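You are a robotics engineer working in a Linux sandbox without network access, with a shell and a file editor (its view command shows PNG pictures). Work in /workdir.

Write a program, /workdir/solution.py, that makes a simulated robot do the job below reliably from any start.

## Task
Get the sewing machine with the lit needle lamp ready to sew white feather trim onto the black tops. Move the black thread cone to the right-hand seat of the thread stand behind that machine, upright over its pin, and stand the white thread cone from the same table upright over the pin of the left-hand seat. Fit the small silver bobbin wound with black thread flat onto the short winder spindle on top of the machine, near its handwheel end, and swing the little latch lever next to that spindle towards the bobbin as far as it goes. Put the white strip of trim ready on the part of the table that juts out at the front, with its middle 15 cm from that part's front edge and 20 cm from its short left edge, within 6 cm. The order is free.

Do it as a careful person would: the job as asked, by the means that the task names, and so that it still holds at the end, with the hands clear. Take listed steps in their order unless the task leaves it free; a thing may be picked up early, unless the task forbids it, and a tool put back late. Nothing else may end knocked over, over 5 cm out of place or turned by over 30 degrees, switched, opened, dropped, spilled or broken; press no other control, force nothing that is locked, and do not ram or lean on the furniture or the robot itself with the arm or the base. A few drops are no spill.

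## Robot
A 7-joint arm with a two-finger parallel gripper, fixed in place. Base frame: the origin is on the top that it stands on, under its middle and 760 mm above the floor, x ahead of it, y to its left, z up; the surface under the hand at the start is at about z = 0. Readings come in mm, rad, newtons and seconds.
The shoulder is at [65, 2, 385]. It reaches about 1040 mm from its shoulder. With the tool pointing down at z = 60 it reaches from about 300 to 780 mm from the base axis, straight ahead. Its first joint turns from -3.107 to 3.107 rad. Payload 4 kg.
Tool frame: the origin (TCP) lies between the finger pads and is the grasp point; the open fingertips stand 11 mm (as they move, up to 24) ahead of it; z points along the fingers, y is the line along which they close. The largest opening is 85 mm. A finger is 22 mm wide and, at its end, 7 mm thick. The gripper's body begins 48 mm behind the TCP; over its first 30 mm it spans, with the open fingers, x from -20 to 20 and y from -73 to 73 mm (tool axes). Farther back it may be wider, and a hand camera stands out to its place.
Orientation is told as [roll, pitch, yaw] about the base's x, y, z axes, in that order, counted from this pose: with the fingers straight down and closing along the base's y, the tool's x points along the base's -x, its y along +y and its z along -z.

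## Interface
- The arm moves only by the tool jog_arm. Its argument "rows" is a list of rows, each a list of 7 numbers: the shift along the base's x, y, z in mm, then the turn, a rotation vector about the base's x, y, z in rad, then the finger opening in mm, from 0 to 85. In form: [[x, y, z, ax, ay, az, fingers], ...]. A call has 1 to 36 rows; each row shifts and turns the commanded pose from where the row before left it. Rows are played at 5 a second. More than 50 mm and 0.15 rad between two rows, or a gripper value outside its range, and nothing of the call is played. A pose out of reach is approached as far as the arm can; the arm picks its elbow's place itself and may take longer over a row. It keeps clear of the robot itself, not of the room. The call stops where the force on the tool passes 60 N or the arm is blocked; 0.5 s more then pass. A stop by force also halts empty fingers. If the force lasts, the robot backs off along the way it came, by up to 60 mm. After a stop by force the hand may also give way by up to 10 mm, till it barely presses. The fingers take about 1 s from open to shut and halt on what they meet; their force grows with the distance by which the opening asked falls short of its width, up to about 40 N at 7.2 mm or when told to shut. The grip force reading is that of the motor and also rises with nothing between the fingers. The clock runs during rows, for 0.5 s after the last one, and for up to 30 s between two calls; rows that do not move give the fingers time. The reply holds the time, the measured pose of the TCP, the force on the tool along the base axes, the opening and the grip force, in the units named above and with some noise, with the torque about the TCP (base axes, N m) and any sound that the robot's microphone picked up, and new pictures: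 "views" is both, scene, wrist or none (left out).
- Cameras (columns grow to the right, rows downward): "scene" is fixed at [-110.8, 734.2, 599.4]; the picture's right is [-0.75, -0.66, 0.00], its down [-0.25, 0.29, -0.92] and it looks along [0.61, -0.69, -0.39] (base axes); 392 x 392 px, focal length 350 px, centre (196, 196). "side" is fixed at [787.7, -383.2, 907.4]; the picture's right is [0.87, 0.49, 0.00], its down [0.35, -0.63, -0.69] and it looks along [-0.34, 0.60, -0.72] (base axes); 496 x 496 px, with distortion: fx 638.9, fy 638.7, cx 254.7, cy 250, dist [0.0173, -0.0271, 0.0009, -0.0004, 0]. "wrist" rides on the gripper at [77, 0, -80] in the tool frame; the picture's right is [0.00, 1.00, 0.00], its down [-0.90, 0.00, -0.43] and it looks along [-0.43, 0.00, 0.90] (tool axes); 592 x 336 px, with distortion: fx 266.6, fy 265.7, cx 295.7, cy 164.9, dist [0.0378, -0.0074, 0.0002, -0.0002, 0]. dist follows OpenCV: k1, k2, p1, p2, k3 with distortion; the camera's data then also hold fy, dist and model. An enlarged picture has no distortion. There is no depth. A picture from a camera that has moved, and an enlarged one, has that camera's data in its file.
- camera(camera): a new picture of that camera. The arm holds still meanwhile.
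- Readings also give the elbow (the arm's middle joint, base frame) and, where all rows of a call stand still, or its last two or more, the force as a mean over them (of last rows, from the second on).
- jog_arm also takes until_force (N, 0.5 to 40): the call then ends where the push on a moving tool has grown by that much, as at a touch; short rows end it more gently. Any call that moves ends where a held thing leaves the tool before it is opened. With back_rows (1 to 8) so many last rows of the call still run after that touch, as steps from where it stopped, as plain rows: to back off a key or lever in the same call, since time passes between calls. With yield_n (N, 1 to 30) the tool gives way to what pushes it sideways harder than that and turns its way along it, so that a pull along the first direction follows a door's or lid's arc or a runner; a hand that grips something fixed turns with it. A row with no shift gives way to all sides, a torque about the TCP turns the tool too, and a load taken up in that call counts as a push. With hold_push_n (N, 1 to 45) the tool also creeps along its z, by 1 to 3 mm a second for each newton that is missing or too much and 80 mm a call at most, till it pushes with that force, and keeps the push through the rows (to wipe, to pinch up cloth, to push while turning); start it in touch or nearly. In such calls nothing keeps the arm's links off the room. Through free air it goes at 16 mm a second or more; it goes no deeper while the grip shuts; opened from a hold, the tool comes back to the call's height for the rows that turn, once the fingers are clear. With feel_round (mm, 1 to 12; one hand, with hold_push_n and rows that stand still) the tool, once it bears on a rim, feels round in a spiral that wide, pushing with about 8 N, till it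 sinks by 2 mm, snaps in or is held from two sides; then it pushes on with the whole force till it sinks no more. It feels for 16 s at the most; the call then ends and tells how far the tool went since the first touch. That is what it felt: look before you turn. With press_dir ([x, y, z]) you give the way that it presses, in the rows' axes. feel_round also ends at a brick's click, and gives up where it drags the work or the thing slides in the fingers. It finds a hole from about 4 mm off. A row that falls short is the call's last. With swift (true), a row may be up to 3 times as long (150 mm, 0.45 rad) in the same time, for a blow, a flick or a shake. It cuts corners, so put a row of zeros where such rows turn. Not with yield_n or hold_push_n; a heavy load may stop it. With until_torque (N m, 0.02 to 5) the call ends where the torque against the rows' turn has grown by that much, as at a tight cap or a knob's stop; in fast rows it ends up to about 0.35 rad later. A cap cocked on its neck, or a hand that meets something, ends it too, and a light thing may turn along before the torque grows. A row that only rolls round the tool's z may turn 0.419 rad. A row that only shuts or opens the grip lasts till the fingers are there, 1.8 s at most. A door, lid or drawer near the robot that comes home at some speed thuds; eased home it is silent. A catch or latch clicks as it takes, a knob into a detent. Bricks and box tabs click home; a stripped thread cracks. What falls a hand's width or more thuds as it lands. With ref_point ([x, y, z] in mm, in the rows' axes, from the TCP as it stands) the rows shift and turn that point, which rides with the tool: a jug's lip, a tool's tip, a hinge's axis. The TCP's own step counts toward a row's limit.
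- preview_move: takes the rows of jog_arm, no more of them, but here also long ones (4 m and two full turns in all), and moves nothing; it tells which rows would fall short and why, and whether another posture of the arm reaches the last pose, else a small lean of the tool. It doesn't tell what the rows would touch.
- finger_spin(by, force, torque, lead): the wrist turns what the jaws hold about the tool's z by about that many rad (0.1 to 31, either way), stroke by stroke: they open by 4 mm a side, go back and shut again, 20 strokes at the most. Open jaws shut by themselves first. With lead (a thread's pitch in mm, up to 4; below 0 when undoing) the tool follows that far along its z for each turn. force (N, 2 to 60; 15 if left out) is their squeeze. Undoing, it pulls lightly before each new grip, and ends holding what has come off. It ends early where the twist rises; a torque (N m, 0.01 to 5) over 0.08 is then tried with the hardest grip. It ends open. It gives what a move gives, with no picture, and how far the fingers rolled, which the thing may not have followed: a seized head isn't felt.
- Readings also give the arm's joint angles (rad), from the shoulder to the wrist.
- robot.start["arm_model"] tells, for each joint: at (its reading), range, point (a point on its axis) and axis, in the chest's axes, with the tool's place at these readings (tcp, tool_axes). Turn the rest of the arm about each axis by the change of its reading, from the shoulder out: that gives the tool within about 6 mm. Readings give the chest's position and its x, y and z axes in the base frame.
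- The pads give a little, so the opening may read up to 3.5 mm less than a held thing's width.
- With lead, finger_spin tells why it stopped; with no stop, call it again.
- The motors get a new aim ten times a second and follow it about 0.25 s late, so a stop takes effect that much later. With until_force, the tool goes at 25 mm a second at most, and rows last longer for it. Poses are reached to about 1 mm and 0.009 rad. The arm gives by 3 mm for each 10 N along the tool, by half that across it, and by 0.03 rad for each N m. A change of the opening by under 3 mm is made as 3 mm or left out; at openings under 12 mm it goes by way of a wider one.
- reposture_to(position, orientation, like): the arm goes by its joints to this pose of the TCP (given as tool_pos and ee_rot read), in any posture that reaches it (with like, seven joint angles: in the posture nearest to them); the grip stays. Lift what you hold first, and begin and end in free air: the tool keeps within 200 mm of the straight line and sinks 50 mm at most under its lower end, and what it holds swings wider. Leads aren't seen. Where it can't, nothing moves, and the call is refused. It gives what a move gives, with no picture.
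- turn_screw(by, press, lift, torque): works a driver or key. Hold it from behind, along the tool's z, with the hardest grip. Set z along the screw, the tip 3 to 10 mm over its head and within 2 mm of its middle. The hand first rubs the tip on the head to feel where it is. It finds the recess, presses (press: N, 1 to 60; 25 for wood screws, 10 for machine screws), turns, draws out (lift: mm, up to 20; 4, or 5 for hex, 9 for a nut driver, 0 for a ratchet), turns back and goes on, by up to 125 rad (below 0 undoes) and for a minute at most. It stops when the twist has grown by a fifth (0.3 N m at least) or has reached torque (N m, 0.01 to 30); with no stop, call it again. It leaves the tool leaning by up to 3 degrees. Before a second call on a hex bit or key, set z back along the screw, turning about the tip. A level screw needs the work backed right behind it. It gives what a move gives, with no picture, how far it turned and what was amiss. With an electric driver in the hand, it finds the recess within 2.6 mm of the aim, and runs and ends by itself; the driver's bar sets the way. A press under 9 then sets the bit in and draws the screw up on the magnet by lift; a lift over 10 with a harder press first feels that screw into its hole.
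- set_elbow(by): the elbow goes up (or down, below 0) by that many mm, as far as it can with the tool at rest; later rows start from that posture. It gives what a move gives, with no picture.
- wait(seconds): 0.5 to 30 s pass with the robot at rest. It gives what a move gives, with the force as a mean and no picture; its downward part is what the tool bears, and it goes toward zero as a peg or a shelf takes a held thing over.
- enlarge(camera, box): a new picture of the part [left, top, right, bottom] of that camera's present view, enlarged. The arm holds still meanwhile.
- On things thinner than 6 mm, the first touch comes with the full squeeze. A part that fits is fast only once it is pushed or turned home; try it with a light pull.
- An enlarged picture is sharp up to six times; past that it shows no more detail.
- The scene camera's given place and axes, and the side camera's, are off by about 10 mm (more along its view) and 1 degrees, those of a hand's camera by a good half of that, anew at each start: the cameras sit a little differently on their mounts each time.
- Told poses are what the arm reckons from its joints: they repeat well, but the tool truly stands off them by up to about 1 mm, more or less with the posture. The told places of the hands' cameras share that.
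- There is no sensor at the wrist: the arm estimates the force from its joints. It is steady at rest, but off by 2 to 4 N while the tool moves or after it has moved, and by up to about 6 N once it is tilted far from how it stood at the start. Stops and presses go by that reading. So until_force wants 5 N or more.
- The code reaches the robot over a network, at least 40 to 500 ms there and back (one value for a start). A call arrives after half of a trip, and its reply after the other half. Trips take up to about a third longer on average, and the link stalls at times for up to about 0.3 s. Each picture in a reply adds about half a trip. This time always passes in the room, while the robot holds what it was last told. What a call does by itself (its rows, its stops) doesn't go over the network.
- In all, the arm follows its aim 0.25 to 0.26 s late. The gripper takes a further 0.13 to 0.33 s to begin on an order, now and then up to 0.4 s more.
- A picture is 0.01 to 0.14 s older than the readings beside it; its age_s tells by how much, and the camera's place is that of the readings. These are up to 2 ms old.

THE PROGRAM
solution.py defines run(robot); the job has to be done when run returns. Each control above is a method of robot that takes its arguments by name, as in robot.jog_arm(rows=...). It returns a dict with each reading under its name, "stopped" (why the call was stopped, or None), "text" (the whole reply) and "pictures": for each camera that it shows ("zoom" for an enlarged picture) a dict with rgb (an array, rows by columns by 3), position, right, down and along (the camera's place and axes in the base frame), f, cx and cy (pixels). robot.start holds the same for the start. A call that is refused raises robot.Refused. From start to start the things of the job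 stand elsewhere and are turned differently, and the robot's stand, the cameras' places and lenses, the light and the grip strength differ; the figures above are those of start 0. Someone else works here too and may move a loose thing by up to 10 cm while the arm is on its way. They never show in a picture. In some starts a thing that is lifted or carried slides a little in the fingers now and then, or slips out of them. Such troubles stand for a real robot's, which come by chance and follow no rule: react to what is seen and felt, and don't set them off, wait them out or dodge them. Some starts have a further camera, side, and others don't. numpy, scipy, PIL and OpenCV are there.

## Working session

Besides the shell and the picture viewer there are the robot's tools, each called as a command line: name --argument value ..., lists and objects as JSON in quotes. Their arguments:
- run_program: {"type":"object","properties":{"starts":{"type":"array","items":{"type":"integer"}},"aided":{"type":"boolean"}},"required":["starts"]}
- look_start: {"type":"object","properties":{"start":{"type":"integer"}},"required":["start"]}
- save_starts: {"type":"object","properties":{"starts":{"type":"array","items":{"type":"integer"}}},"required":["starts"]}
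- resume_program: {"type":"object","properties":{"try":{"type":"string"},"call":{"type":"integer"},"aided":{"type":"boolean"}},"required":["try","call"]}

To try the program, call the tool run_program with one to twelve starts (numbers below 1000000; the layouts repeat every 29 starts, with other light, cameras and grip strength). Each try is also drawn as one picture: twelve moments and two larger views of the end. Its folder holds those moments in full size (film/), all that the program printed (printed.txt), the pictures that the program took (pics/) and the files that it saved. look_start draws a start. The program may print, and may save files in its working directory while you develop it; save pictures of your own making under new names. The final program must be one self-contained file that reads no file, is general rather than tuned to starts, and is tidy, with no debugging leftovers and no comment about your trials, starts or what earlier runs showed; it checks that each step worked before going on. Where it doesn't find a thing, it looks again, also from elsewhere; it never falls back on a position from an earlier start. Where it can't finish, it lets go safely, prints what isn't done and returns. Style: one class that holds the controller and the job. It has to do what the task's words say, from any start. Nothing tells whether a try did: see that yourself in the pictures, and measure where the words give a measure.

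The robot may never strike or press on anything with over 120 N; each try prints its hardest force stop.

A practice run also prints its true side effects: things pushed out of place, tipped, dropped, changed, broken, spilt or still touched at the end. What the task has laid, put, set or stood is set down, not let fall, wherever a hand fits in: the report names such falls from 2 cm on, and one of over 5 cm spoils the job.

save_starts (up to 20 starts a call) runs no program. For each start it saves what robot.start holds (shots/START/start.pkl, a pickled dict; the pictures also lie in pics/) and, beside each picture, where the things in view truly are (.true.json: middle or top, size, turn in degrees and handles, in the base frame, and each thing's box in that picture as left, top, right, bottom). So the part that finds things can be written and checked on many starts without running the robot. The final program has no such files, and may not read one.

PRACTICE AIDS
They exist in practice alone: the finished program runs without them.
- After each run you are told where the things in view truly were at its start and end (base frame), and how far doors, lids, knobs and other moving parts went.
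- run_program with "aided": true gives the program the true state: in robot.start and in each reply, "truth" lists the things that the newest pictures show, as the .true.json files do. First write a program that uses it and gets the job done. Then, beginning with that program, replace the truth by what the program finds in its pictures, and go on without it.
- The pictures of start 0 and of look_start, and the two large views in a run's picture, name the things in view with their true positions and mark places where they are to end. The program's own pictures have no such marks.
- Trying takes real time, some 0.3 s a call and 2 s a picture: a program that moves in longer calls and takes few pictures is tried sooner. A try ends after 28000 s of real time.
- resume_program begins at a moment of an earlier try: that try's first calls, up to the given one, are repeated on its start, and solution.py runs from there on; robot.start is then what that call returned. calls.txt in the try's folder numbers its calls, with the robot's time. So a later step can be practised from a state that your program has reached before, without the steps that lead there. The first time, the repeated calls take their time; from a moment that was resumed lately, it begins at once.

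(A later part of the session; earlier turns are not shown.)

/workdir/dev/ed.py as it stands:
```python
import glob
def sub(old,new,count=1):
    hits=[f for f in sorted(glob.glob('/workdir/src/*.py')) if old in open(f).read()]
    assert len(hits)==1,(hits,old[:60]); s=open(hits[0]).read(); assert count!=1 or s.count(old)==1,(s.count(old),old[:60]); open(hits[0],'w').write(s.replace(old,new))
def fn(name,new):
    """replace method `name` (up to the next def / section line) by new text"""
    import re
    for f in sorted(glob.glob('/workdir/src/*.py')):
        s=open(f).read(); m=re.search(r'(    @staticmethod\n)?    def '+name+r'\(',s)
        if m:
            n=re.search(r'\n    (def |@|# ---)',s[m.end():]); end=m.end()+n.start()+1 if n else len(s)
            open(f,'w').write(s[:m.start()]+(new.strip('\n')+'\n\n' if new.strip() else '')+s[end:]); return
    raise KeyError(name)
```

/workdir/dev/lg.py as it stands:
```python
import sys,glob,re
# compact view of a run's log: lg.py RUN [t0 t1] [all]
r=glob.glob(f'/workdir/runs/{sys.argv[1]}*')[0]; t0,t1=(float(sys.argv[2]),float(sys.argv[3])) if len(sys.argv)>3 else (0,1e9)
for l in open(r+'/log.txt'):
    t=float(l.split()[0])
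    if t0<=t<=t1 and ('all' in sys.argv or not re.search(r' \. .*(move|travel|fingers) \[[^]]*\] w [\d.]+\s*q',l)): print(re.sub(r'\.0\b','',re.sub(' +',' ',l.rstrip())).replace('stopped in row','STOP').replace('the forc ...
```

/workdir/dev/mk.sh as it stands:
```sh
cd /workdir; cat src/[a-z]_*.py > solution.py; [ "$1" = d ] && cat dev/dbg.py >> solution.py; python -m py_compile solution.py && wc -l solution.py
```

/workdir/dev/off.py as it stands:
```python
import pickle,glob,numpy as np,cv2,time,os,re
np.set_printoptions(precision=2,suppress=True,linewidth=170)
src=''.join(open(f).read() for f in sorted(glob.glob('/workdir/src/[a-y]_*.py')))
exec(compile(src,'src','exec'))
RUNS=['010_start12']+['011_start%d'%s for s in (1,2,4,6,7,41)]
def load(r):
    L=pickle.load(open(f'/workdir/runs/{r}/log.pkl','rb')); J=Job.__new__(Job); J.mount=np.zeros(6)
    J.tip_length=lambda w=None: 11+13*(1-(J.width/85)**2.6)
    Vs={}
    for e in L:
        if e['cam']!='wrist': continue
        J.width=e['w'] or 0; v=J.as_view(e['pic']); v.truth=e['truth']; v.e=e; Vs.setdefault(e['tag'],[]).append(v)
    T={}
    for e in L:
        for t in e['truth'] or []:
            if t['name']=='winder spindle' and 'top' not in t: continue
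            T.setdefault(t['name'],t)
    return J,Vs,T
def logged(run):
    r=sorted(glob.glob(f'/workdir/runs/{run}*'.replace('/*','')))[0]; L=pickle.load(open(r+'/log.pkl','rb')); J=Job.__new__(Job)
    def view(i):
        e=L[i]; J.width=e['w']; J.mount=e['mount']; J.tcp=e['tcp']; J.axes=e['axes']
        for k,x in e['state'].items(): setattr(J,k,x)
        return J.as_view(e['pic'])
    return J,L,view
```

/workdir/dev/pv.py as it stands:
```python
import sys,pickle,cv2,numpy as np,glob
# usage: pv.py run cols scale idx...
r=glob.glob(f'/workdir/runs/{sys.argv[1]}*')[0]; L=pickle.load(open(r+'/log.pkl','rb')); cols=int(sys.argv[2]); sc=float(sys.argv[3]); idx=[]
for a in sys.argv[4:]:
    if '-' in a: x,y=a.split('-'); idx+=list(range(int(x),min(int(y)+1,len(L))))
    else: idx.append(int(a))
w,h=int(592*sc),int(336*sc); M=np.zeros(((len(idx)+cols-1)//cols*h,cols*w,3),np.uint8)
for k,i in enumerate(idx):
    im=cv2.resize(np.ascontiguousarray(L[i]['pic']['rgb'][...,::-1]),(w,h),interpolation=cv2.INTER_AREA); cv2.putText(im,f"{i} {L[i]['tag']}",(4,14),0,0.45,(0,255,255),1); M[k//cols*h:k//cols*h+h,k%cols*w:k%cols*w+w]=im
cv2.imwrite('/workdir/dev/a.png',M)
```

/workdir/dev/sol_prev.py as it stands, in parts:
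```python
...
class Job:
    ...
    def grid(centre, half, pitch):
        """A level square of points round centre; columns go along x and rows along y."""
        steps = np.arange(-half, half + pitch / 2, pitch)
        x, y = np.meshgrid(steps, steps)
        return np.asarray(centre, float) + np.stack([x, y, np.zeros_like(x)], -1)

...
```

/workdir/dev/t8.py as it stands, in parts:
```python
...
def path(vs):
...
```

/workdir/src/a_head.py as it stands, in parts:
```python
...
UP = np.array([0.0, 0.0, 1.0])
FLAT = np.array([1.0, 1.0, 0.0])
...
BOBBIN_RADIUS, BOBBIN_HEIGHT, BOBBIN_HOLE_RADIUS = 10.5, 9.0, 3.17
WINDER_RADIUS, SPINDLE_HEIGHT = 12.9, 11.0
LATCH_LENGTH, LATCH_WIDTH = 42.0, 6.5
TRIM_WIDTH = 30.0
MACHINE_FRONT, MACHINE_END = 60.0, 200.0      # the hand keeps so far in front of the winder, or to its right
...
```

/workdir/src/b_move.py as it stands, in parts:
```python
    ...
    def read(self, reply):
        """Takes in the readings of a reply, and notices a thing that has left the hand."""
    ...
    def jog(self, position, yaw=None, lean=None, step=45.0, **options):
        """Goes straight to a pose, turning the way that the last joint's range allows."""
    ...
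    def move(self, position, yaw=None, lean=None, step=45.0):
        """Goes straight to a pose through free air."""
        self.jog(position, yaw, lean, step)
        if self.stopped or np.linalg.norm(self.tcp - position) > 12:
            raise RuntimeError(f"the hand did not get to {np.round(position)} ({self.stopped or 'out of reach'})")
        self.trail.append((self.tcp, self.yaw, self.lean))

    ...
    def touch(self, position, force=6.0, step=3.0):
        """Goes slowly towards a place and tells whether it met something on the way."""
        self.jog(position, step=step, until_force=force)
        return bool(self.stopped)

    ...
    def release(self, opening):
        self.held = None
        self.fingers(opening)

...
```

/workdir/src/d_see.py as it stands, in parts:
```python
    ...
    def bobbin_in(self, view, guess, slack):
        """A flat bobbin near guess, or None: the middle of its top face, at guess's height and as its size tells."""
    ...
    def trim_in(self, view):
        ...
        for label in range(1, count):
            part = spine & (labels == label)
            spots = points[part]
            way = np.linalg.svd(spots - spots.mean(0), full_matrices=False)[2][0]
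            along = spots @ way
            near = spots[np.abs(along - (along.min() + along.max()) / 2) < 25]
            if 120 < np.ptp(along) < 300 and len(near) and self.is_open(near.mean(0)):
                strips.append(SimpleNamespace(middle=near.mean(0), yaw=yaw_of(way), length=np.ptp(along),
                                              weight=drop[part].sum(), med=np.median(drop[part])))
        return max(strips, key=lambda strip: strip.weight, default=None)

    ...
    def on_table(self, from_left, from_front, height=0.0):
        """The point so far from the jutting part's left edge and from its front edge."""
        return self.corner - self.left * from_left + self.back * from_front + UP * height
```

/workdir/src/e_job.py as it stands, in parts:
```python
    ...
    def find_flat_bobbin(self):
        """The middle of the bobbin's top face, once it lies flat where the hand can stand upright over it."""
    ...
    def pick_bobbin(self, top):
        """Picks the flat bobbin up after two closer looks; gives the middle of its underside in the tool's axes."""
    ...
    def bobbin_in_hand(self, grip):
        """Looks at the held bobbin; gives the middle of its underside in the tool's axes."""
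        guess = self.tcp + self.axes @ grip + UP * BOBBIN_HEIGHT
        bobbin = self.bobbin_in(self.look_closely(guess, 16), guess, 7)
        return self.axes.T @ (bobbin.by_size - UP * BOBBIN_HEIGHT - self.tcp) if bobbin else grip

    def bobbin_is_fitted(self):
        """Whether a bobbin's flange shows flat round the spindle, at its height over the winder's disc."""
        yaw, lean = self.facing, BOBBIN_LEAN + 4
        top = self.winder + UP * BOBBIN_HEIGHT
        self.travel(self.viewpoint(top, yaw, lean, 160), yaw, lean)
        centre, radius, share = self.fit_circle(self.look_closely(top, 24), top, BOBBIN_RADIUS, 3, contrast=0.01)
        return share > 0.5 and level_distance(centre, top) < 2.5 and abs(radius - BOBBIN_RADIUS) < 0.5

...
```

```bash
cd /workdir/dev && python - <<'E'
from ed import *
sub(", med=np.median(drop[part])))","))")
E
cd ..; python dev/lg.py 037_start33 140 200 all | cut -c1-220
```

```text
 141.3 . fit_bobbin move [418.8, 306.8, 296.9] w 20.7 [('bobbin', [421, 306, 274], 0)] q 1 0.5 0.3 1.6 -0 1.1 1.6
 144.1 . fit_bobbin move [642.7, 275, 284.1] w 20.7 [('bobbin', [645, 274, 262], 0)] q 0.6 0.9 0.3 0.9 -0.1 1.3 1.9
 144.1 PIC 40 bobbin_in_hand
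 144.1 = bobbin_in {'top': [645.17, 271.91, 265.43], 'by_size': [644.87, 272.21, 265.9]}
 144.1 = bobbin_in_hand [0.35, -0.49, 27.42]
 145.4 . fit_bobbin move [642.9, 274.5, 272.2] w 20.7 [('bobbin', [646, 273, 250], 0)] q 0.6 0.9 0.3 0.9 -0.1 1.3 1.9
 147.7 . fit_bobbin touch [643.8, 274.6, 264.3] w 20.7 STOP 8: forcee [('bobbin', [647, 273, 242], 0)] q 0.6 0.9 0.3 0.9 -0.1 1.3 2
 162.6 . _run_code fit_bobbin [635.8, 284.2, 250.6] w 19.2 STOP 5: it sank and bears again, or is held from two sides; [('bobbin', [639, 283, 231], 32)] q 0.6 0.9 0.3 1 -0.1 1.2 1.9
 163.9 . release fingers [635.8, 284.2, 250.5] w 28.9 [('bobbin', [637, 284, 230], 21)] q 0.6 0.9 0.3 1 -0.1 1.2 1.9
 165 . fit_bobbin move [635.8, 283.6, 301] w 28.9 [('bobbin', [637, 284, 230], 21)] q 0.6 0.9 0.3 0.9 -0.1 1.4 1.9
 165.9 . travel move [649.6, 268.4, 307.9] w 28.9 [('bobbin', [637, 284, 230], 21)] q 0.6 0.9 0.3 0.9 -0 1.4 1.9
 165.9 PIC 41 bobbin_is_fitted
 165.9 = bobbin_is_fitted False
 167.1 . travel move [649.7, 267.3, 307.6] w 28.9 [('bobbin', [637, 284, 230], 21)] q 0.6 0.9 0.3 0.9 -0 1.3 1.9
 167.1 PIC 42 bobbin_is_fitted
 167.1 = bobbin_is_fitted False
 168.8 . look_from travel [649.9, 267, 339.7] w 85.1 [('bobbin', [637, 284, 230], 21)] q 0.6 0.8 0.3 0.8 -0 1.4 1.9
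 169.9 . travel move [659.8, 257, 400.6] w 85.1 q 0.6 0.8 0.3 0.6 0 1.6 1.9
 169.9 PIC 43 look_from_each
 169.9 = dark_spots_in []
 172.3 . travel move [396.9, 342.7, 399.6] w 85.1 q 0.7 0.4 0.2 1.4 -0.3 1.4 1.8
 172.3 PIC 44 look_from_each
 172.3 = dark_spots_in [[348.49, 121.38, 9], [508.53, 240.95, 9], [588.41, 301.4, 9], [623.66, 390.97, 9], [603.6, 321.33, 9]]
 172.3 PIC 45 look_for_bobbin
 172.3 = bobbin_in None
 172.3 = bobbin_edge_in None
 172.3 PIC 46 look_for_bobbin
 172.3 = bobbin_in None
 172.3 = bobbin_edge_in None
 172.3 PIC 47 look_for_bobbin
 172.3 = bobbin_in None
 172.3 = bobbin_edge_in None
 172.3 PIC 48 look_for_bobbin
 172.3 = bobbin_in None
 172.3 = bobbin_edge_in None
 172.3 PIC 49 look_for_bobbin
 172.3 = bobbin_in None
 172.3 = bobbin_edge_in None
 176.2 . travel move [305.3, 164.7, 400.1] w 85.1 q 0.5 0.1 0.2 1.9 -0.3 1.4 2.1
 176.2 PIC 50 look_from_each
 176.2 = dark_spots_in [[91.93, 212.84, 9], [256.48, -56.18, 9], [235.15, -54.02, 9], [510.76, 245.32, 9]]
 176.2 PIC 51 look_for_bobbin
 176.2 = bobbin_in None
 176.2 = bobbin_edge_in None
 176.2 PIC 52 look_for_bobbin
 176.2 = bobbin_in None
 176.2 = bobbin_edge_in None
 176.2 PIC 53 look_for_bobbin
 176.2 = bobbin_in None
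 176.2 = bobbin_edge_in None
 176.2 PIC 54 look_for_bobbin
 176.2 = bobbin_in None
 176.2 = bobbin_edge_in None
 178.9 . clear_hand fingers [305.5, 165.2, 400] w 85.1 q 0.5 0.1 0.2 1.9 -0.3 1.4 2.1
 180.4 . _run_code clear_hand [306, 164.9, 480.4] w 85.1 q 0.5 0 0.2 1.6 -0.2 1.6 2
 181.5 . clear_hand fingers [305.7, 164.8, 479.8] w 85.1 q 0.5 0 0.2 1.6 -0.2 1.6 2
 184.7 . bobbin_is_fitted travel [649.4, 266.7, 342.2] w 85.1 [('bobbin', [637, 284, 230], 21)] q 0.6 0.8 0.3 0.8 -0 1.4 1.9
 186.4 . travel move [650, 268.2, 306.3] w 85.1 [('bobbin', [637, 284, 230], 21)] q 0.6 0.9 0.3 0.9 -0 1.4 1.9
 186.4 PIC 55 bobbin_is_fitted
 186.4 = bobbin_is_fitted False
 187.6 . look_from travel [649.7, 268, 339.8] w 85.1 [('bobbin', [637, 284, 230], 21)] q 0.6 0.8 0.3 0.8 -0 1.4 1.9
 188.6 . travel move [659.9, 257.5, 400.3] w 85.1 q 0.6 0.9 0.3 0.6 0 1.6 1.9
 188.6 PIC 56 look_from_each
 188.6 = dark_spots_in [[483.72, 110.5, 9]]
 188.6 PIC 57 look_for_bobbin
 188.6 = bobbin_in None
 188.6 = bobbin_edge_in None
 191.5 . travel move [396.8, 342.5, 400.1] w 85.1 q 0.7 0.4 0.1 1.3 -0.3 1.4 1.8
 191.5 PIC 58 look_from_each
 191.5 = dark_spots_in [[348.79, 120.59, 9], [510.18, 245.62, 9], [504.76, 225.89, 9], [602.55, 321.44, 9], [586.29, 300.73, 9]]
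 191.5 PIC 59 look_for_bobbin
 191.5 = bobbin_in None
 191.5 = bobbin_edge_in None
 191.5 PIC 60 look_for_bobbin
 191.5 = bobbin_in None
 191.5 = bobbin_edge_in [[513.77, 244.28, 10.5], [-1, 0.08, 0]]
 191.5 PIC 61 look_for_bobbin
 191.5 = bobbin_in None
 191.5 = bobbin_edge_in None
 191.5 PIC 62 look_for_bobbin
 191.5 = bobbin_in None
 191.5 = bobbin_edge_in None
 191.5 PIC 63 look_for_bobbin
 191.5 = bobbin_in None
 191.5 = bobbin_edge_in None
 195.7 . travel move [524.7, 231.9, 400.3] w 85.1 q 0.4 0.6 0.2 1.1 -0.3 1.6 2.1
 195.7 PIC 64 look_from_each
 195.7 PIC 65 look_for_bobbin
 195.7 = bobbin_in None
 195.7 = bobbin_edge_in [[503.45, 259.36, 10.5], [1, 0.09, 0]]
 199.2 . lay_bobbin_out travel [426.4, 252.7, 341.1] w 35.9 q 0.9 0.2 0.1 2 0.5 0.6 2.1
```

```bash
cd /workdir && cat > dev/fs.py <<'E'
import glob,re,sys,numpy as np
for f in sorted(glob.glob('/workdir/runs/*/log.txt')):
    r=f.split('/')[-2]
    if r[:3]<(sys.argv[1] if len(sys.argv)>1 else '020'): continue
    Ls=open(f).read().split('\n'); w=re.search(r'winder \[([^]]*)\]',Ls[-2]); 
    for i,l in enumerate(Ls):
        if 'fit_bobbin touch' in l:
            P=lambda l: np.array(eval(re.search(r'\[[-\d., ]+\]',l).group()))
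            T=lambda l: float(l.split()[0]); B=lambda l: (re.search(r"'bobbin', (\[[^]]*\], [\d.]+)",l) or [0,''])[1].replace('.0','')
            W=lambda l: re.search(r' w ([\d.]+)',l)[1]
            n=Ls[i+1]; s=f'{r:13s} {B(l):22s} w{W(l)}'
            if ' . ' in n and 'fit_bobbin [' in n: s+=f' FEEL {T(n)-T(l):4.1f}s d={np.round(P(n)-P(l),1)} w{W(n)} -> {B(n)} '+re.search(r'w [\d.]+ (.{0,45})',n)[1][17:]
            print(s)
E
python dev/fs.py; grep -n "feel_round" runs/037_start33/calls.txt | cut -c1-600
```

```text
021_start2    [647, 272, 231], 1     w19.5
021_start41   [613, 236, 242], 0     w19.2 FEEL  5.9s d=[ -1.3   1.6 -11.1] w19.2 -> [612, 238, 231], 0  it sank and bears again, or
021_start6    [683, 308, 231], 1     w19.1
022_start10   [647, 272, 231], 0     w20.8
022_start11   [683, 308, 241], 0     w20.1 FEEL  7.7s d=[ -0.9  -0.5 -10.9] w19.2 -> [682, 307, 231], 1  it sank and bears again, or
022_start13   [683, 307, 241], 5     w19.6 FEEL  8.3s d=[ -1.3  -0.2 -10.9] w19.2 -> [682, 307, 231], 0  it sank and bears again, or
022_start15   [648, 271, 242], 0     w20.8 FEEL  5.7s d=[ -1.5   1.8 -10.9] w20.8 -> [647, 273, 231], 0  it sank and bears again, or
022_start16   [649, 272, 242], 0     w20.9 FEEL 17.4s d=[ 1.9  2.6 -0.1] w20.9 -> [651, 274, 242], 0 0, 9.0]) [('bobbin', [651.0,
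022_start16   [650, 270, 242], 1     w20.9 FEEL  6.0s d=[ -2.5   3.4 -11.4] w20.9 -> [647, 273, 231], 0  it sank and bears again, or
022_start8    [647, 272, 231], 1     w19.1
022_start9    [648, 272, 242], 1     w19.6 FEEL  6.4s d=[ -0.8   1.2 -11.2] w19.6 -> [647, 273, 231], 0  it sank and bears again, or
023_start13   [682, 308, 242], 0     w19.6 FEEL  6.9s d=[  0.7   0.2 -11.8] w19.2 -> [682, 308, 231], 0  it sank and bears again, or
023_start14   [646, 273, 242], 1     w20.4 FEEL  5.6s d=[  0.7  -2.2 -11.5] w19.6 -> [647, 272, 231], 0  it sank and bears again, or
023_start17   [647, 273, 242], 0     w20.5 FEEL  4.6s d=[ -0.3  -0.8 -11.1] w19.8 -> [647, 272, 231], 3  it sank and bears again, or
023_start18   [682, 309, 242], 0     w20.5 FEEL 13.2s d=[ -0.7   0.2 -12.1] w19.6 -> [682, 308, 231], 0  it sank and bears again, or
023_start19   [647, 273, 231], 0     w19.5
023_start8    [647, 273, 231], 0     w19.1
034_start14   [647, 272, 231], 0     w20.4
034_start20   [646, 273, 242], 0     w20.9 FEEL 13.8s d=[  0.3  -1.1 -11.2] w20.9 -> [647, 272, 231], 0  it sank and bears again, or
034_start21   [647, 273, 231], 0     w20.7
034_start22   [681, 308, 242], 0     w20.4 FEEL  8.0s d=[  0.7  -0.9 -10.2] w19.6 -> [682, 308, 232], 7  it sank and bears again, or
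034_start23   [646, 274, 242], 0     w19.6 FEEL  5.0s d=[  0.9  -2.4 -11.2] w19.6 -> [647, 272, 231], 0  it sank and bears again, or
034_start24   [646, 273, 242], 0     w19.6 FEEL 13.9s d=[  0.1   0.2 -11.4] w19.3 -> [647, 273, 231], 0  it sank and bears again, or
034_start25   [683, 309, 242], 0     w19.1 FEEL 15.6s d=[ -1.   -1.3 -11.1] w19.1 -> [682, 308, 231], 0  it sank and bears again, or
034_start27   [647, 272, 241], 0     w20.9 FEEL  7.7s d=[ -1.2  -0.5 -10.9] w20.9 -> [647, 272, 231], 1  it sank and bears again, or
034_start28   [646, 273, 242], 1     w19.5 FEEL  4.9s d=[  0.4  -1.7 -11.1] w19.5 -> [647, 272, 231], 0  it sank and bears again, or
037_start26   [645, 273, 242], 0     w19.6 FEEL  4.5s d=[  1.2   0.  -10.7] w19.6 -> [647, 273, 231], 0  it sank and bears again, or
037_start3    [682, 309, 242], 1     w19.6 FEEL  5.2s d=[ -0.4  -1.6 -11.2] w19.6 -> [682, 307, 231], 0  it sank and bears again, or
037_start33   [647, 273, 242], 0     w20.7 FEEL 14.9s d=[ -8.    9.6 -13.7] w19.2 -> [639, 283, 231], 32  it sank and bears again, or
037_start47   [682, 308, 231], 0     w20.9
037_start50   [646, 273, 242], 0     w20.7 FEEL 12.8s d=[  0.8  -0.1 -11.6] w20.4 -> [647, 273, 231], 0  it sank and bears again, or
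037_start58   [647, 273, 242], 0     w20.9 FEEL  5.5s d=[ -0.4  -0.5 -11.3] w19.6 -> [647, 272, 231], 2  it sank and bears again, or
037_start65   [647, 273, 242], 0     w19.5 FEEL 17.2s d=[1.6 2.7 0. ] w19.5 -> [648, 276, 242], 0 0, 8.0]) [('bobbin', [648.0,
037_start65   [649, 271, 242], 0     w19.5 FEEL  8.9s d=[ -2.8   2.3 -11.4] w19.5 -> [647, 273, 231], 0  it sank and bears again, or
037_start70   [612, 237, 231], 0     w19.6
037_start71   [682, 308, 231], 0     w19.5
037_start79   [646, 273, 242], 1     w20.8 FEEL  3.6s d=[-0.4  0.2 -5.9] w19.5 -> [647, 273, 237], 15  it sank and bears again, or
```

```bash
cd /workdir && python dev/pv.py 037_start33 2 1.0 40 41 && cp dev/a.png dev/b.png
```

```text
(no output)
```

View /workdir/dev/b.png

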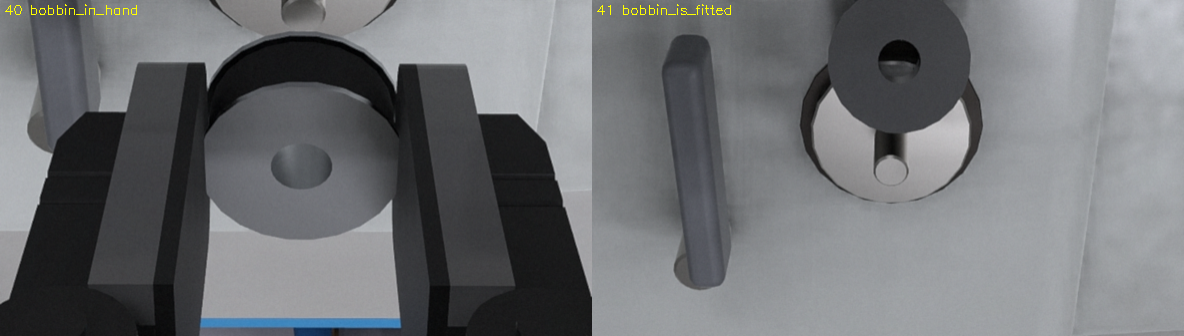

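```bash
cd /workdir && cat > dev/fs2.py <<'E'
import sys; sys.path.insert(0,'/workdir/dev')
from off import *
rows=[]
for f in sorted(glob.glob('/workdir/runs/*/log.txt')):
    r=f.split('/')[-2]
    if r[:3]<'021': continue
    Ls=open(f).read().split('\n'); P=lambda l: np.array(eval(re.search(r'\[[-\d., ]+\]',l).group()))
    idx=[i for i,l in enumerate(Ls) if 'fit_bobbin touch' in l]
    if not idx: continue
    L=pickle.load(open(f.replace('txt','pkl'),'rb')); i=idx[0]
    g=P([l for l in Ls[:i] if '= bobbin_in_hand' in l][-1]); k=int([l for l in Ls[:i] if 'PIC' in l][-1].split()[2]); e=L[k]; s=e['state']
    tgt=s['winder']-e['axes']@g; B=np.array([s['back'],s['left']])
    end=P([l for l in Ls[i:] if 'release' in l][0]); d=lambda p:(B@(p-tgt))
    rows.append(np.r_[d(P(Ls[i-1])),d(P(Ls[i])),d(end),(end-tgt)[2]]); print(f'{r:12s} pre',rows[-1][:2].round(1),'touch',rows[-1][2:4].round(1),'end',rows[-1][4:].round(1),'direct' if (P(Ls[i])-tgt)[2]<5 else '',g)
rows=np.array([x for x in rows if abs(x[4])<5]); print(rows.mean(0),rows.std(0))
E
python dev/fs2.py; python dev/lg.py 037_start79 150 185 all | cut -c1-200 | head -40
```

```text
021_start2   pre [-0.1 -0.6] touch [-0.2 -0.5] end [-0.3 -0.   0.7] direct [ 2.11 -1.08 25.48]
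021_start41  pre [ 1.6 -0.4] touch [0.6 0.4] end [-1.4  0.6  0.6]  [ 2.21 -0.59 25.97]
021_start6   pre [-0.3 -0.7] touch [-0.   0.1] end [0.  0.3 0.3] direct [ 1.24 -0.87 25.99]
022_start10  pre [-0.6  0. ] touch [-0.7  0.1] end [-0.6  0.2  0.4] direct [ 2.56 -0.55 26.38]
022_start11  pre [-0.2  0.2] touch [0.2 0.1] end [-0.6 -0.4  0.7]  [ 1.86 -0.17 25.57]
022_start13  pre [-0.6 -0.1] touch [-0.   0.3] end [-0.8 -0.1  0.7]  [ 1.06  0.96 25.23]
022_start15  pre [ 0.6 -0.4] touch [0.9 0.2] end [-1.5  0.5  1.4]  [ 2.52 -0.13 26.6 ]
022_start16  pre [0.8 0.3] touch [0.8 0.8] end [-1.2  0.5  0.9]  [ 2.42 -1.04 26.92]
022_start8   pre [-0.8  0.6] touch [-0.5 -0.4] end [-0.4 -0.1  1.5] direct [ 1.78  0.36 26.2 ]
022_start9   pre [-0.1 -0.3] touch [0.2 0.1] end [-1.   0.5  1.2]  [ 1.22 -1.51 25.53]
023_start13  pre [0.2 0.1] touch [0.9 0.6] end [ 1.2  1.5 -1.7]  [-0.36  1.65 27.63]
023_start14  pre [-0.2 -0.3] touch [-0.3  0. ] end [ 2.  -0.4 -2. ]  [-0.28 -0.64 28.91]
023_start17  pre [-0.4  0.3] touch [-0.2  0.4] end [ 0.2  0.  -0.6]  [ 0.69 -0.67 28.22]
023_start18  pre [-0.6  0.6] touch [-0.7  0.6] end [-1.5  0.8 -2.2]  [-0.11 -1.08 29.27]
023_start19  pre [ 0.7 -0. ] touch [ 0.7 -0. ] end [ 0.6  0.  -1.1] direct [ 1.35 -0.69 28.38]
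023_start8   pre [ 0.4 -0.2] touch [-0.2 -0.3] end [-0.2 -0.1 -0.1] direct [ 1.72  0.51 27.  ]
034_start14  pre [0.1 0.4] touch [1.1 0.3] end [ 0.5  0.5 -0.5] direct [ 0.47 -0.1  27.25]
034_start20  pre [-0.9 -0.2] touch [-0.2  0.3] end [ 0.8  0.3 -1. ]  [ 1.79 -0.35 27.02]
034_start21  pre [0.2 0.2] touch [0.6 0.7] end [-0.2  0.6  0.1] direct [ 0.55  0.37 27.2 ]
034_start22  pre [-0.3  0.4] touch [0.7 0.1] end [1.7 0.3 0.2]  [ 1.08 -0.58 27.67]
034_start23  pre [-0.5 -0.2] touch [-0.2  0.7] end [ 2.5  0.2 -0.7]  [-0.7  -0.3  27.57]
034_start24  pre [ 0.3 -0.4] touch [ 0.4 -0.2] end [ 0.   0.5 -1.5]  [ 0.25  0.45 28.11]
034_start25  pre [-0.2 -0.8] touch [ 0.3 -0.3] end [ 0.3 -1.4 -1.2]  [ 0.23 -0.49 28.45]
034_start27  pre [0.2 0.1] touch [0.9 0.3] end [ 0.2 -0.5 -0.4]  [ 0.5   0.36 26.9 ]
034_start28  pre [-0.9 -0.3] touch [ 0.8 -0. ] end [ 2.3 -0.3 -1.1]  [ 0.7  -0.02 27.54]
037_start26  pre [-0.6 -0.2] touch [-0.2  0.4] end [ 0.5  1.4 -0.5]  [ 1.    0.22 28.44]
037_start3   pre [-0.1  0.4] touch [-0.4  0.7] end [ 0.5 -0.1 -1.5]  [ 1.11 -0.39 29.94]
037_start33  pre [-0.5 -0.3] touch [0.1 0.4] end [-12.3   1.5  -3. ]  [ 0.35 -0.49 27.42]
037_start47  pre [-0.1  0.8] touch [-0.1  0.9] end [-0.1  0.9  0.3] direct [ 2.22  1.26 25.88]
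037_start50  pre [-0.4  0.4] touch [-0.3 -0.1] end [ 0.4  0.4 -1. ]  [ 1.23  0.51 26.93]
037_start58  pre [-0.4  0.5] touch [0.2 0.3] end [ 0.3  0.1 -0.7]  [-0.3   0.7  27.83]
037_start65  pre [0.2 1. ] touch [0.  0.7] end [-0.3  0.3 -0.8]  [-0.01  0.44 29.24]
037_start70  pre [-0.1 -0.1] touch [0.1 0.5] end [ 0.1  0.5 -0.2] direct [ 0.55  0.26 28.53]
037_start71  pre [0.1 0.2] touch [-0.   0.2] end [-0.2  0.7  0. ] direct [ 0.43 -0.43 27.9 ]
037_start79  pre [-0.6 -0.4] touch [-0.   0.3] end [-0.5  0.1  4.1]  [ 0.38 -0.27 27.91]
[-0.1   0.02  0.15  0.25  0.1   0.24 -0.17] [0.53 0.42 0.47 0.35 0.99 0.53 1.21]
 150.4 . pick_bobbin move [446.8, 321.8, 39.8] w 36.5 [('bobbin', [449, 319, 5], 0)] q 0.9 1 0.2 1.7 -0.1 0.5 1.7
 151.8 . grip_bobbin touch [445.8, 321.1, 27.8] w 36.5 [('bobbin', [449, 319, 5], 0)] q 0.9 1 0.2 1.7 -0.1 0.5 1.7
 152.5 . grip_bobbin touch [445.8, 321, 27.6] w 36.5 [('bobbin', [449, 319, 5], 0)] q 0.9 1 0.2 1.7 -0.1 0.5 1.7
 154.1 . grasp fingers [446.3, 321.9, 27.7] w 20.8 [('bobbin', [449, 319, 5], 0)] q 0.9 1 0.2 1.7 -0.1 0.5 1.7
 155.2 . fit_bobbin move [446.1, 321.3, 52.6] w 20.8 [('bobbin', [449, 319, 29], 1)] q 0.9 1 0.2 1.7 -0.1 0.5 1.7
 155.2 PIC 50 bobbin_in_hand
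 155.2 = bobbin_in None
 155.2 = bobbin_in_hand [0.38, -0.27, 27.91]
 156.3 . fit_bobbin move [421.2, 310.1, 52.6] w 20.8 [('bobbin', [424, 308, 29], 1)] q 1 0.9 0.3 1.8 -0.2 0.5 1.7
 159.1 . fit_bobbin move [421, 309.5, 297.1] w 20.8 [('bobbin', [424, 307, 274], 1)] q 1 0.5 0.4 1.6 -0 1.1 1.7
 161.6 . fit_bobbin move [644.3, 275.4, 284.9] w 20.8 [('bobbin', [647, 273, 262], 0)] q 0.6 0.9 0.3 0.9 -0.1 1.3 2
 161.6 PIC 51 bobbin_in_hand
 161.6 = bobbin_in None
 161.6 = bobbin_in_hand [0.38, -0.27, 27.91]
 162.5 . fit_bobbin move [642.9, 275.6, 273.7] w 20.8 [('bobbin', [646, 273, 251], 1)] q 0.6 0.9 0.3 0.9 -0.1 1.3 2
 164.8 . fit_bobbin touch [643.8, 275.7, 264.7] w 20.8 STOP 9: forcee [('bobbin', [646, 273, 242], 1)] q 0.6 0.9 0.3 0.9 -0.1 1.3 2
 168.4 . _run_code fit_bobbin [643.4, 275.9, 258.8] w 19.5 STOP 5: it sank and bears again, or is held from two sides; [('bobbin', [647, 273, 237], 15)] q 0.6 0.9 0.3 0.9 -0.1 1.3 1.9
 169.8 . release fingers [643.3, 275.9, 258.7] w 28.8 [('bobbin', [647, 272, 231], 0)] q 0.6 0.9 0.3 0.9 -0.1 1.3 1.9
 170.7 . fit_bobbin move [643.1, 276.1, 309.5] w 28.8 [('bobbin', [647, 272, 231], 0)] q 0.6 0.9 0.3 0.9 -0.1 1.4 1.9
 171.5 . travel move [650.4, 268.2, 307.5] w 28.8 [('bobbin', [647, 272, 231], 0)] q 0.6 0.9 0.3 0.9 -0.1 1.4 1.9
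 171.5 PIC 52 bobbin_is_fitted
 171.5 = bobbin_is_fitted True
 172.9 . find_latch travel [649.9, 268.4, 340.4] w 85.2 [('bobbin', [647, 272, 231], 0)] q 0.6 0.8 0.3 0.8 -0 1.4 1.9
 175.5 . find_latch travel [450, 260.3, 390.6] w 85.2 q 1 0.4 0.6 1.4 -0.2 1.4 0.8
 178.1 . travel move [586.3, 269.6, 332.3] w 85.2 [('bobbin', [647, 272, 231], 0)] q 0.9 0.7 0.8 1.3 -0.5 1.2 -0.1
 178.1 PIC 53 find_latch
 178.1 = latch_in [[611.73, 264.79, 237.94], [-0.7, 0.72, 0]]
 180.7 . swing_latch fingers [586, 269.4, 332.7] w 0 [('bobbin', [647, 272, 231], 0)] q 0.9 0.7 0.8 1.3 -0.5 1.2 -0.1
 183.3 . swing_latch travel [449.8, 260.5, 389.9] w 0 q 1.3 0.6 1.2 1.4 -0.5 1.5 -1.2
```

```bash
cd /workdir && cat > dev/fs3.py <<'E'
import sys; sys.path.insert(0,'/workdir/dev')
from off import *
rows=[]
for f in sorted(glob.glob('/workdir/runs/*/log.txt')):
    r=f.split('/')[-2]
    if r[:3]<'021': continue
    Ls=open(f).read().split('\n'); P=lambda l: np.array(eval(re.search(r'\[[-\d., ]+\]',l).group()))
    idx=[i for i,l in enumerate(Ls) if 'fit_bobbin touch' in l]
    if not idx or r=='037_start33': continue
    J,L,V=logged(r+'/'); i=idx[0]
    pics=[int(l.split()[2]) for l in Ls[:i] if 'PIC' in l and 'bobbin_in_hand' in l][-2:]
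    gi=[k for k,l in enumerate(Ls[:i]) if 'grasp fingers' in l][-1]; top=P([l for l in Ls[:gi] if '= bobbin_in ' in l][-1])
    e=L[pics[-1]]; s=e['state']; A=e['axes']; B=np.array([s['back'],s['left'],[0,0,1]])
    g0=top*[1,1,0]-P(Ls[gi])    # base frame offset
    end=P([l for l in Ls[i:] if 'release' in l][0]); true=s['winder']-end
    out=[B@(g0-true)]
    for k in pics:
        v=V(k); guess=J.tcp+g0+[0,0,9]; b=J.bobbin_in(v,guess,7)
        out+=[B@(x-J.tcp-[0,0,9]-true) for x in (b.top,b.by_size)] if b else [np.full(3,np.nan)]*2
    rows.append(np.concatenate(out)); print(f'{r:12s}',*[o.round(1) for o in (out[0],out[1][:2],out[3][:2],out[4])],(A.T@true).round(1))
rows=np.array(rows); print('pick, ray1, size1, ray2, size2'); print(np.nanmean(rows,0).reshape(-1,3)); print(np.nanstd(rows,0).reshape(-1,3))
E
python dev/fs3.py
```

```text
021_start2   [ 2.3  1.  -0.8] [3.4 0.3] [ 1.4 -0. ] [ 0.8 -0.  -0.3] [ 1.9 -1.  26.2]
021_start41  [-0.3  0.5 -1.4] [-0.2  0.5] [0.5 0.6] [-0.4  0.6 -0.5] [ 0.9 -1.2 26.8]
021_start6   [ 1.5  0.8 -1.6] [1.9 0.2] [2.1 0.3] [ 1.1  0.3 -0.7] [ 1.3 -1.2 26.3]
022_start10  [ 2.3  0.8 -1.1] [1.  0.1] [0.8 0.1] [ 0.5  0.1 -0.8] [ 2.  -0.7 26.9]
022_start11  [ 0.9  0.2 -0.7] [ 0.5 -0.5] [ 0.9 -0.4] [ 0.5 -0.4 -0.4] [ 1.4  0.2 26.4]
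022_start13  [-0.6 -1.6 -2. ] [2.2 0.5] [2. 0.] [ 0.3 -0.  -0.4] [ 0.3  1.  26. ]
022_start15  [ 0.4  0.2 -0.7] [0.5 0.7] [0.8 0.5] [-0.2  0.5  0.3] [ 1.3 -0.6 28.2]
022_start16  [-0.2  1.4 -0.8] [0.4 1. ] [0.6 0.5] [-0.2  0.5 -0. ] [ 1.3 -1.6 28. ]
022_start8   [ 0.6 -0.2 -0.7] [ 2.2 -0.2] [ 2.  -0.1] [ 0.5 -0.1  0.7] [ 1.6  0.4 27.7]
022_start9   [ 0.   2.3 -1.3] [0.9 1.2] [1.5 0.4] [0.  0.5 0.2] [ 0.4 -2.  26.9]
023_start13  [ 0.7 -0.7 -1.7] [0.9 0.8] [1.2 1.5] [ 1.2  1.5 -1.7] [ 0.6  0.1 25.7]
023_start14  [ 1.7  0.1 -1.4] [ 1.8 -0.5] [ 1.4 -0.4] [ 2.  -0.4 -1.9] [ 1.4 -0.2 26.7]
023_start17  [ 0.5  0.1 -1.1] [0.9 0.2] [0.7 0. ] [ 0.2  0.  -0.6] [ 0.8 -0.7 27.6]
023_start18  [-2.   2.3 -1.3] [-2.2  1.5] [-2.4  0.8] [-1.6  0.8 -2.2] [-1.9 -1.9 27.3]
023_start19  [ 0.7  0.1 -0.7] [1.  0.6] [0.3 0. ] [ 0.6  0.  -1.1] [ 1.8 -0.7 27.2]
023_start8   [ 1.  -0.9 -1.1] [1.4 0.1] [ 1.  -0.1] [-0.2 -0.1 -0.1] [ 1.5  0.6 27. ]
034_start14  [ 0.8  0.9 -1. ] [0.7 0.5] [0.9 0.5] [ 0.5  0.5 -0.6] [ 0.9 -0.6 26.6]
034_start20  [ 1.2  0.7 -1.7] [0.7 0.3] [1.5 0.3] [ 0.8  0.3 -1. ] [ 2.4 -0.6 25.9]
034_start21  [ 0.4 -0.  -0.7] [0.2 0.7] [0.7 0.6] [-0.2  0.6  0.1] [ 0.4 -0.2 27.4]
034_start22  [ 1.9  0.7 -0.7] [1.9 0.6] [2.7 0.3] [1.7 0.3 0.2] [ 2.8 -0.9 27.6]
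034_start23  [ 1.9  0.3 -1.3] [2.3 0. ] [3.2 0.2] [ 2.6  0.2 -0.8] [ 1.7 -0.5 26.5]
034_start24  [-0.2  0.4 -1.6] [nan nan] [nan nan] [nan nan nan] [ 0.  -0.  26.6]
034_start25  [ 0.4 -1.6 -1.2] [nan nan] [nan nan] [nan nan nan] [ 0.4  0.9 27.2]
034_start27  [ 0.4 -0.8 -1.1] [ 1.2 -0.6] [ 1.  -0.4] [ 0.1 -0.5 -0.3] [ 0.7  0.8 26.5]
034_start28  [ 2.6 -0.1 -1.5] [nan nan] [ 2.8 -0.3] [ 2.3 -0.3 -1.1] [ 2.9  0.3 26.1]
037_start26  [ 0.5  1.4 -0.5] [nan nan] [nan nan] [nan nan nan] [ 1.4 -1.2 27.9]
037_start3   [ 0.7  0.6 -0.3] [ 0.9 -0.1] [-0.7 -0. ] [ 0.5 -0.1 -1.6] [ 1.4 -0.3 28.4]
037_start47  [ 1.2 -0.6 -1.5] [ 1.8 -0. ] [2.  0.9] [-0.1  0.9  0.3] [ 2.2  0.4 26.1]
037_start50  [ 0.8  0.3 -1.2] [0.7 0.6] [0.5 0.4] [ 0.4  0.4 -1.1] [ 1.4  0.1 25.9]
037_start58  [-0.1 -0.3 -1.2] [0.3 0.1] [0.8 0. ] [ 0.3  0.1 -0.7] [-0.1  0.6 27.1]
037_start65  [-0.9  0.4 -0.1] [-0.9 -0.1] [-0.9  0.3] [-0.3  0.3 -0.7] [-0.4  0.2 28.5]
037_start70  [-0.3  0.6 -0.2] [0.3 0.6] [0.  0.5] [ 0.   0.5 -0.2] [ 0.6 -0.2 28.3]
037_start71  [-0.   0.6 -0.5] [0.  0.9] [0.3 0.7] [-0.2  0.7  0. ] [ 0.3 -1.1 27.9]
037_start79  [-0.7 -0.1  4.1] [nan nan] [nan nan] [nan nan nan] [ 0.4 -0.4 32. ]
pick, ray1, size1, ray2, size2
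[[ 0.59  0.29 -0.91]
 [ 0.91  0.35 -1.04]
 [ 0.54  0.35 -0.69]
 [ 0.99  0.25 -1.05]
 [ 0.46  0.25 -0.56]]
[[0.98 0.86 0.97]
 [1.05 0.5  0.46]
 [0.86 0.49 0.57]
 [1.11 0.42 0.46]
 [0.85 0.43 0.68]]
```

```bash
cd /workdir/dev && python - <<'E'
from ed import *
fn('fit_bobbin','''    def feel_for_spindle(self, home):
        """Lowers the held bobbin onto the spindle, on which the TCP should get down to home.

        Each place where it lands on the spindle's tip is ruled out, and the likeliest place left is tried next.
        """
        places = self.grid(home, 4, 0.2)
        odds = (4 + ((places - home) @ self.back / 1.2) ** 2 + ((places - home) @ self.left / 0.7) ** 2) ** -3
        for _ in range(25):
            aim = places[np.unravel_index(cv2.GaussianBlur(odds, (0, 0), 2.5).argmax(), odds.shape)]
            self.jog(aim + UP * (SPINDLE_HEIGHT + 5))
            self.touch(aim - UP * 6, step=1.5)
            if self.tcp[2] < home[2] + SPINDLE_HEIGHT / 2:
                return
            odds[np.linalg.norm((places - self.tcp) * FLAT, axis=2) < BOBBIN_PLAY] *= 0.1
            self.jog(self.tcp + UP * 8)
        raise RuntimeError("it does not go onto the spindle")

    def fit_bobbin(self):
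        if self.last_seen.get("bobbin") is self.winder and self.bobbin_is_fitted():
            return True
        grip = self.pick_bobbin(self.find_flat_bobbin())
        self.move(self.tcp + UP * 25, step=10)
        grip = self.bobbin_in_hand(grip)
        self.move(self.on_table(290, 200, self.tcp[2]), step=25)
        self.move(self.tcp * FLAT + UP * (self.winder[2] + 70), step=25)
        self.move(self.winder + UP * (SPINDLE_HEIGHT + 20) - self.axes @ grip, step=25)
        self.feel_for_spindle(self.winder - self.axes @ self.bobbin_in_hand(grip))
        self.release(2 * BOBBIN_RADIUS + 7)
        self.last_seen["bobbin"] = self.winder
        self.move(self.tcp + UP * 50)
        return self.bobbin_is_fitted()
''')
sub("WINDER_RADIUS, SPINDLE_HEIGHT = 12.9, 11.0\n","WINDER_RADIUS, SPINDLE_HEIGHT = 12.9, 11.0\nBOBBIN_PLAY = 0.6            # how far off the spindle's axis the bobbin still slips on\n")
E
cd ..; sh dev/mk.sh d; grep -h "slipped\|left the tool" -r runs/0[23]*/log.txt | head -0; for f in runs/0[23]*/log.txt; do grep -H "left the tool" $f | cut -c1-130; done
```

```text
1103 solution.py
runs/021_start2/log.txt: 106.2   . seat_cone move [335.8, 344.4, 238.7] w 27.9 stopped in row 6: the held thing left the tool; the
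runs/021_start6/log.txt: 137.0   . seat_cone move [333.4, 360.0, 259.0] w 19.6 stopped in row 7: the held thing left the tool; the
runs/021_start6/log.txt: 209.8   . fit_bobbin move [504.3, 399.4, 214.1] w 0.0 stopped in row 7: the held thing left the tool; the
runs/022_start8/log.txt:  79.5   . seat_cone move [724.0, 34.1, 431.5] w 8.0 stopped in row 4: the held thing left the tool; the c
runs/022_start8/log.txt: 148.6   . seat_cone move [316.7, 398.6, 223.2] w 18.1 stopped in row 5: the held thing left the tool; the
runs/022_start8/log.txt: 172.8   . seat_cone move [311.2, 390.2, 221.5] w 0.0 stopped in row 5: the held thing left the tool; the 
runs/023_start8/log.txt:  77.7   . seat_cone move [724.8, 33.9, 430.0] w 21.6 stopped in row 4: the held thing left the tool; the 
runs/023_start8/log.txt: 151.8   . seat_cone move [508.3, 232.4, 433.5] w 23.9 stopped in row 6: the held thing left the tool; the
runs/030_start13/log.txt: 261.8   . _run_code move [412.6, 382.7, 76.8] w 0.0 stopped in row 1: the held thing left the tool; the 
runs/034_start22/log.txt: 118.5   . seat_cone move [377.8, 306.1, 333.0] w 0.0 stopped in row 9: the held thing left the tool; the
runs/034_start25/log.txt: 120.5   . seat_cone move [431.6, 346.1, 361.6] w 20.5 stopped in row 10: the held thing left the tool; t
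runs/037_start70/log.txt:  59.5   . seat_cone move [689.1, -4.2, 431.0] w 17.7 stopped in row 4: the held thing left the tool; the
runs/037_start71/log.txt: 144.2   . fit_bobbin move [454.9, 343.9, 185.3] w 0.0 stopped in row 6: the held thing left the tool; th
runs/037_start79/log.txt: 134.0   . fit_bobbin move [421.6, 309.6, 53.8] w 0.0 stopped in row 3: the held thing left the tool; the
```

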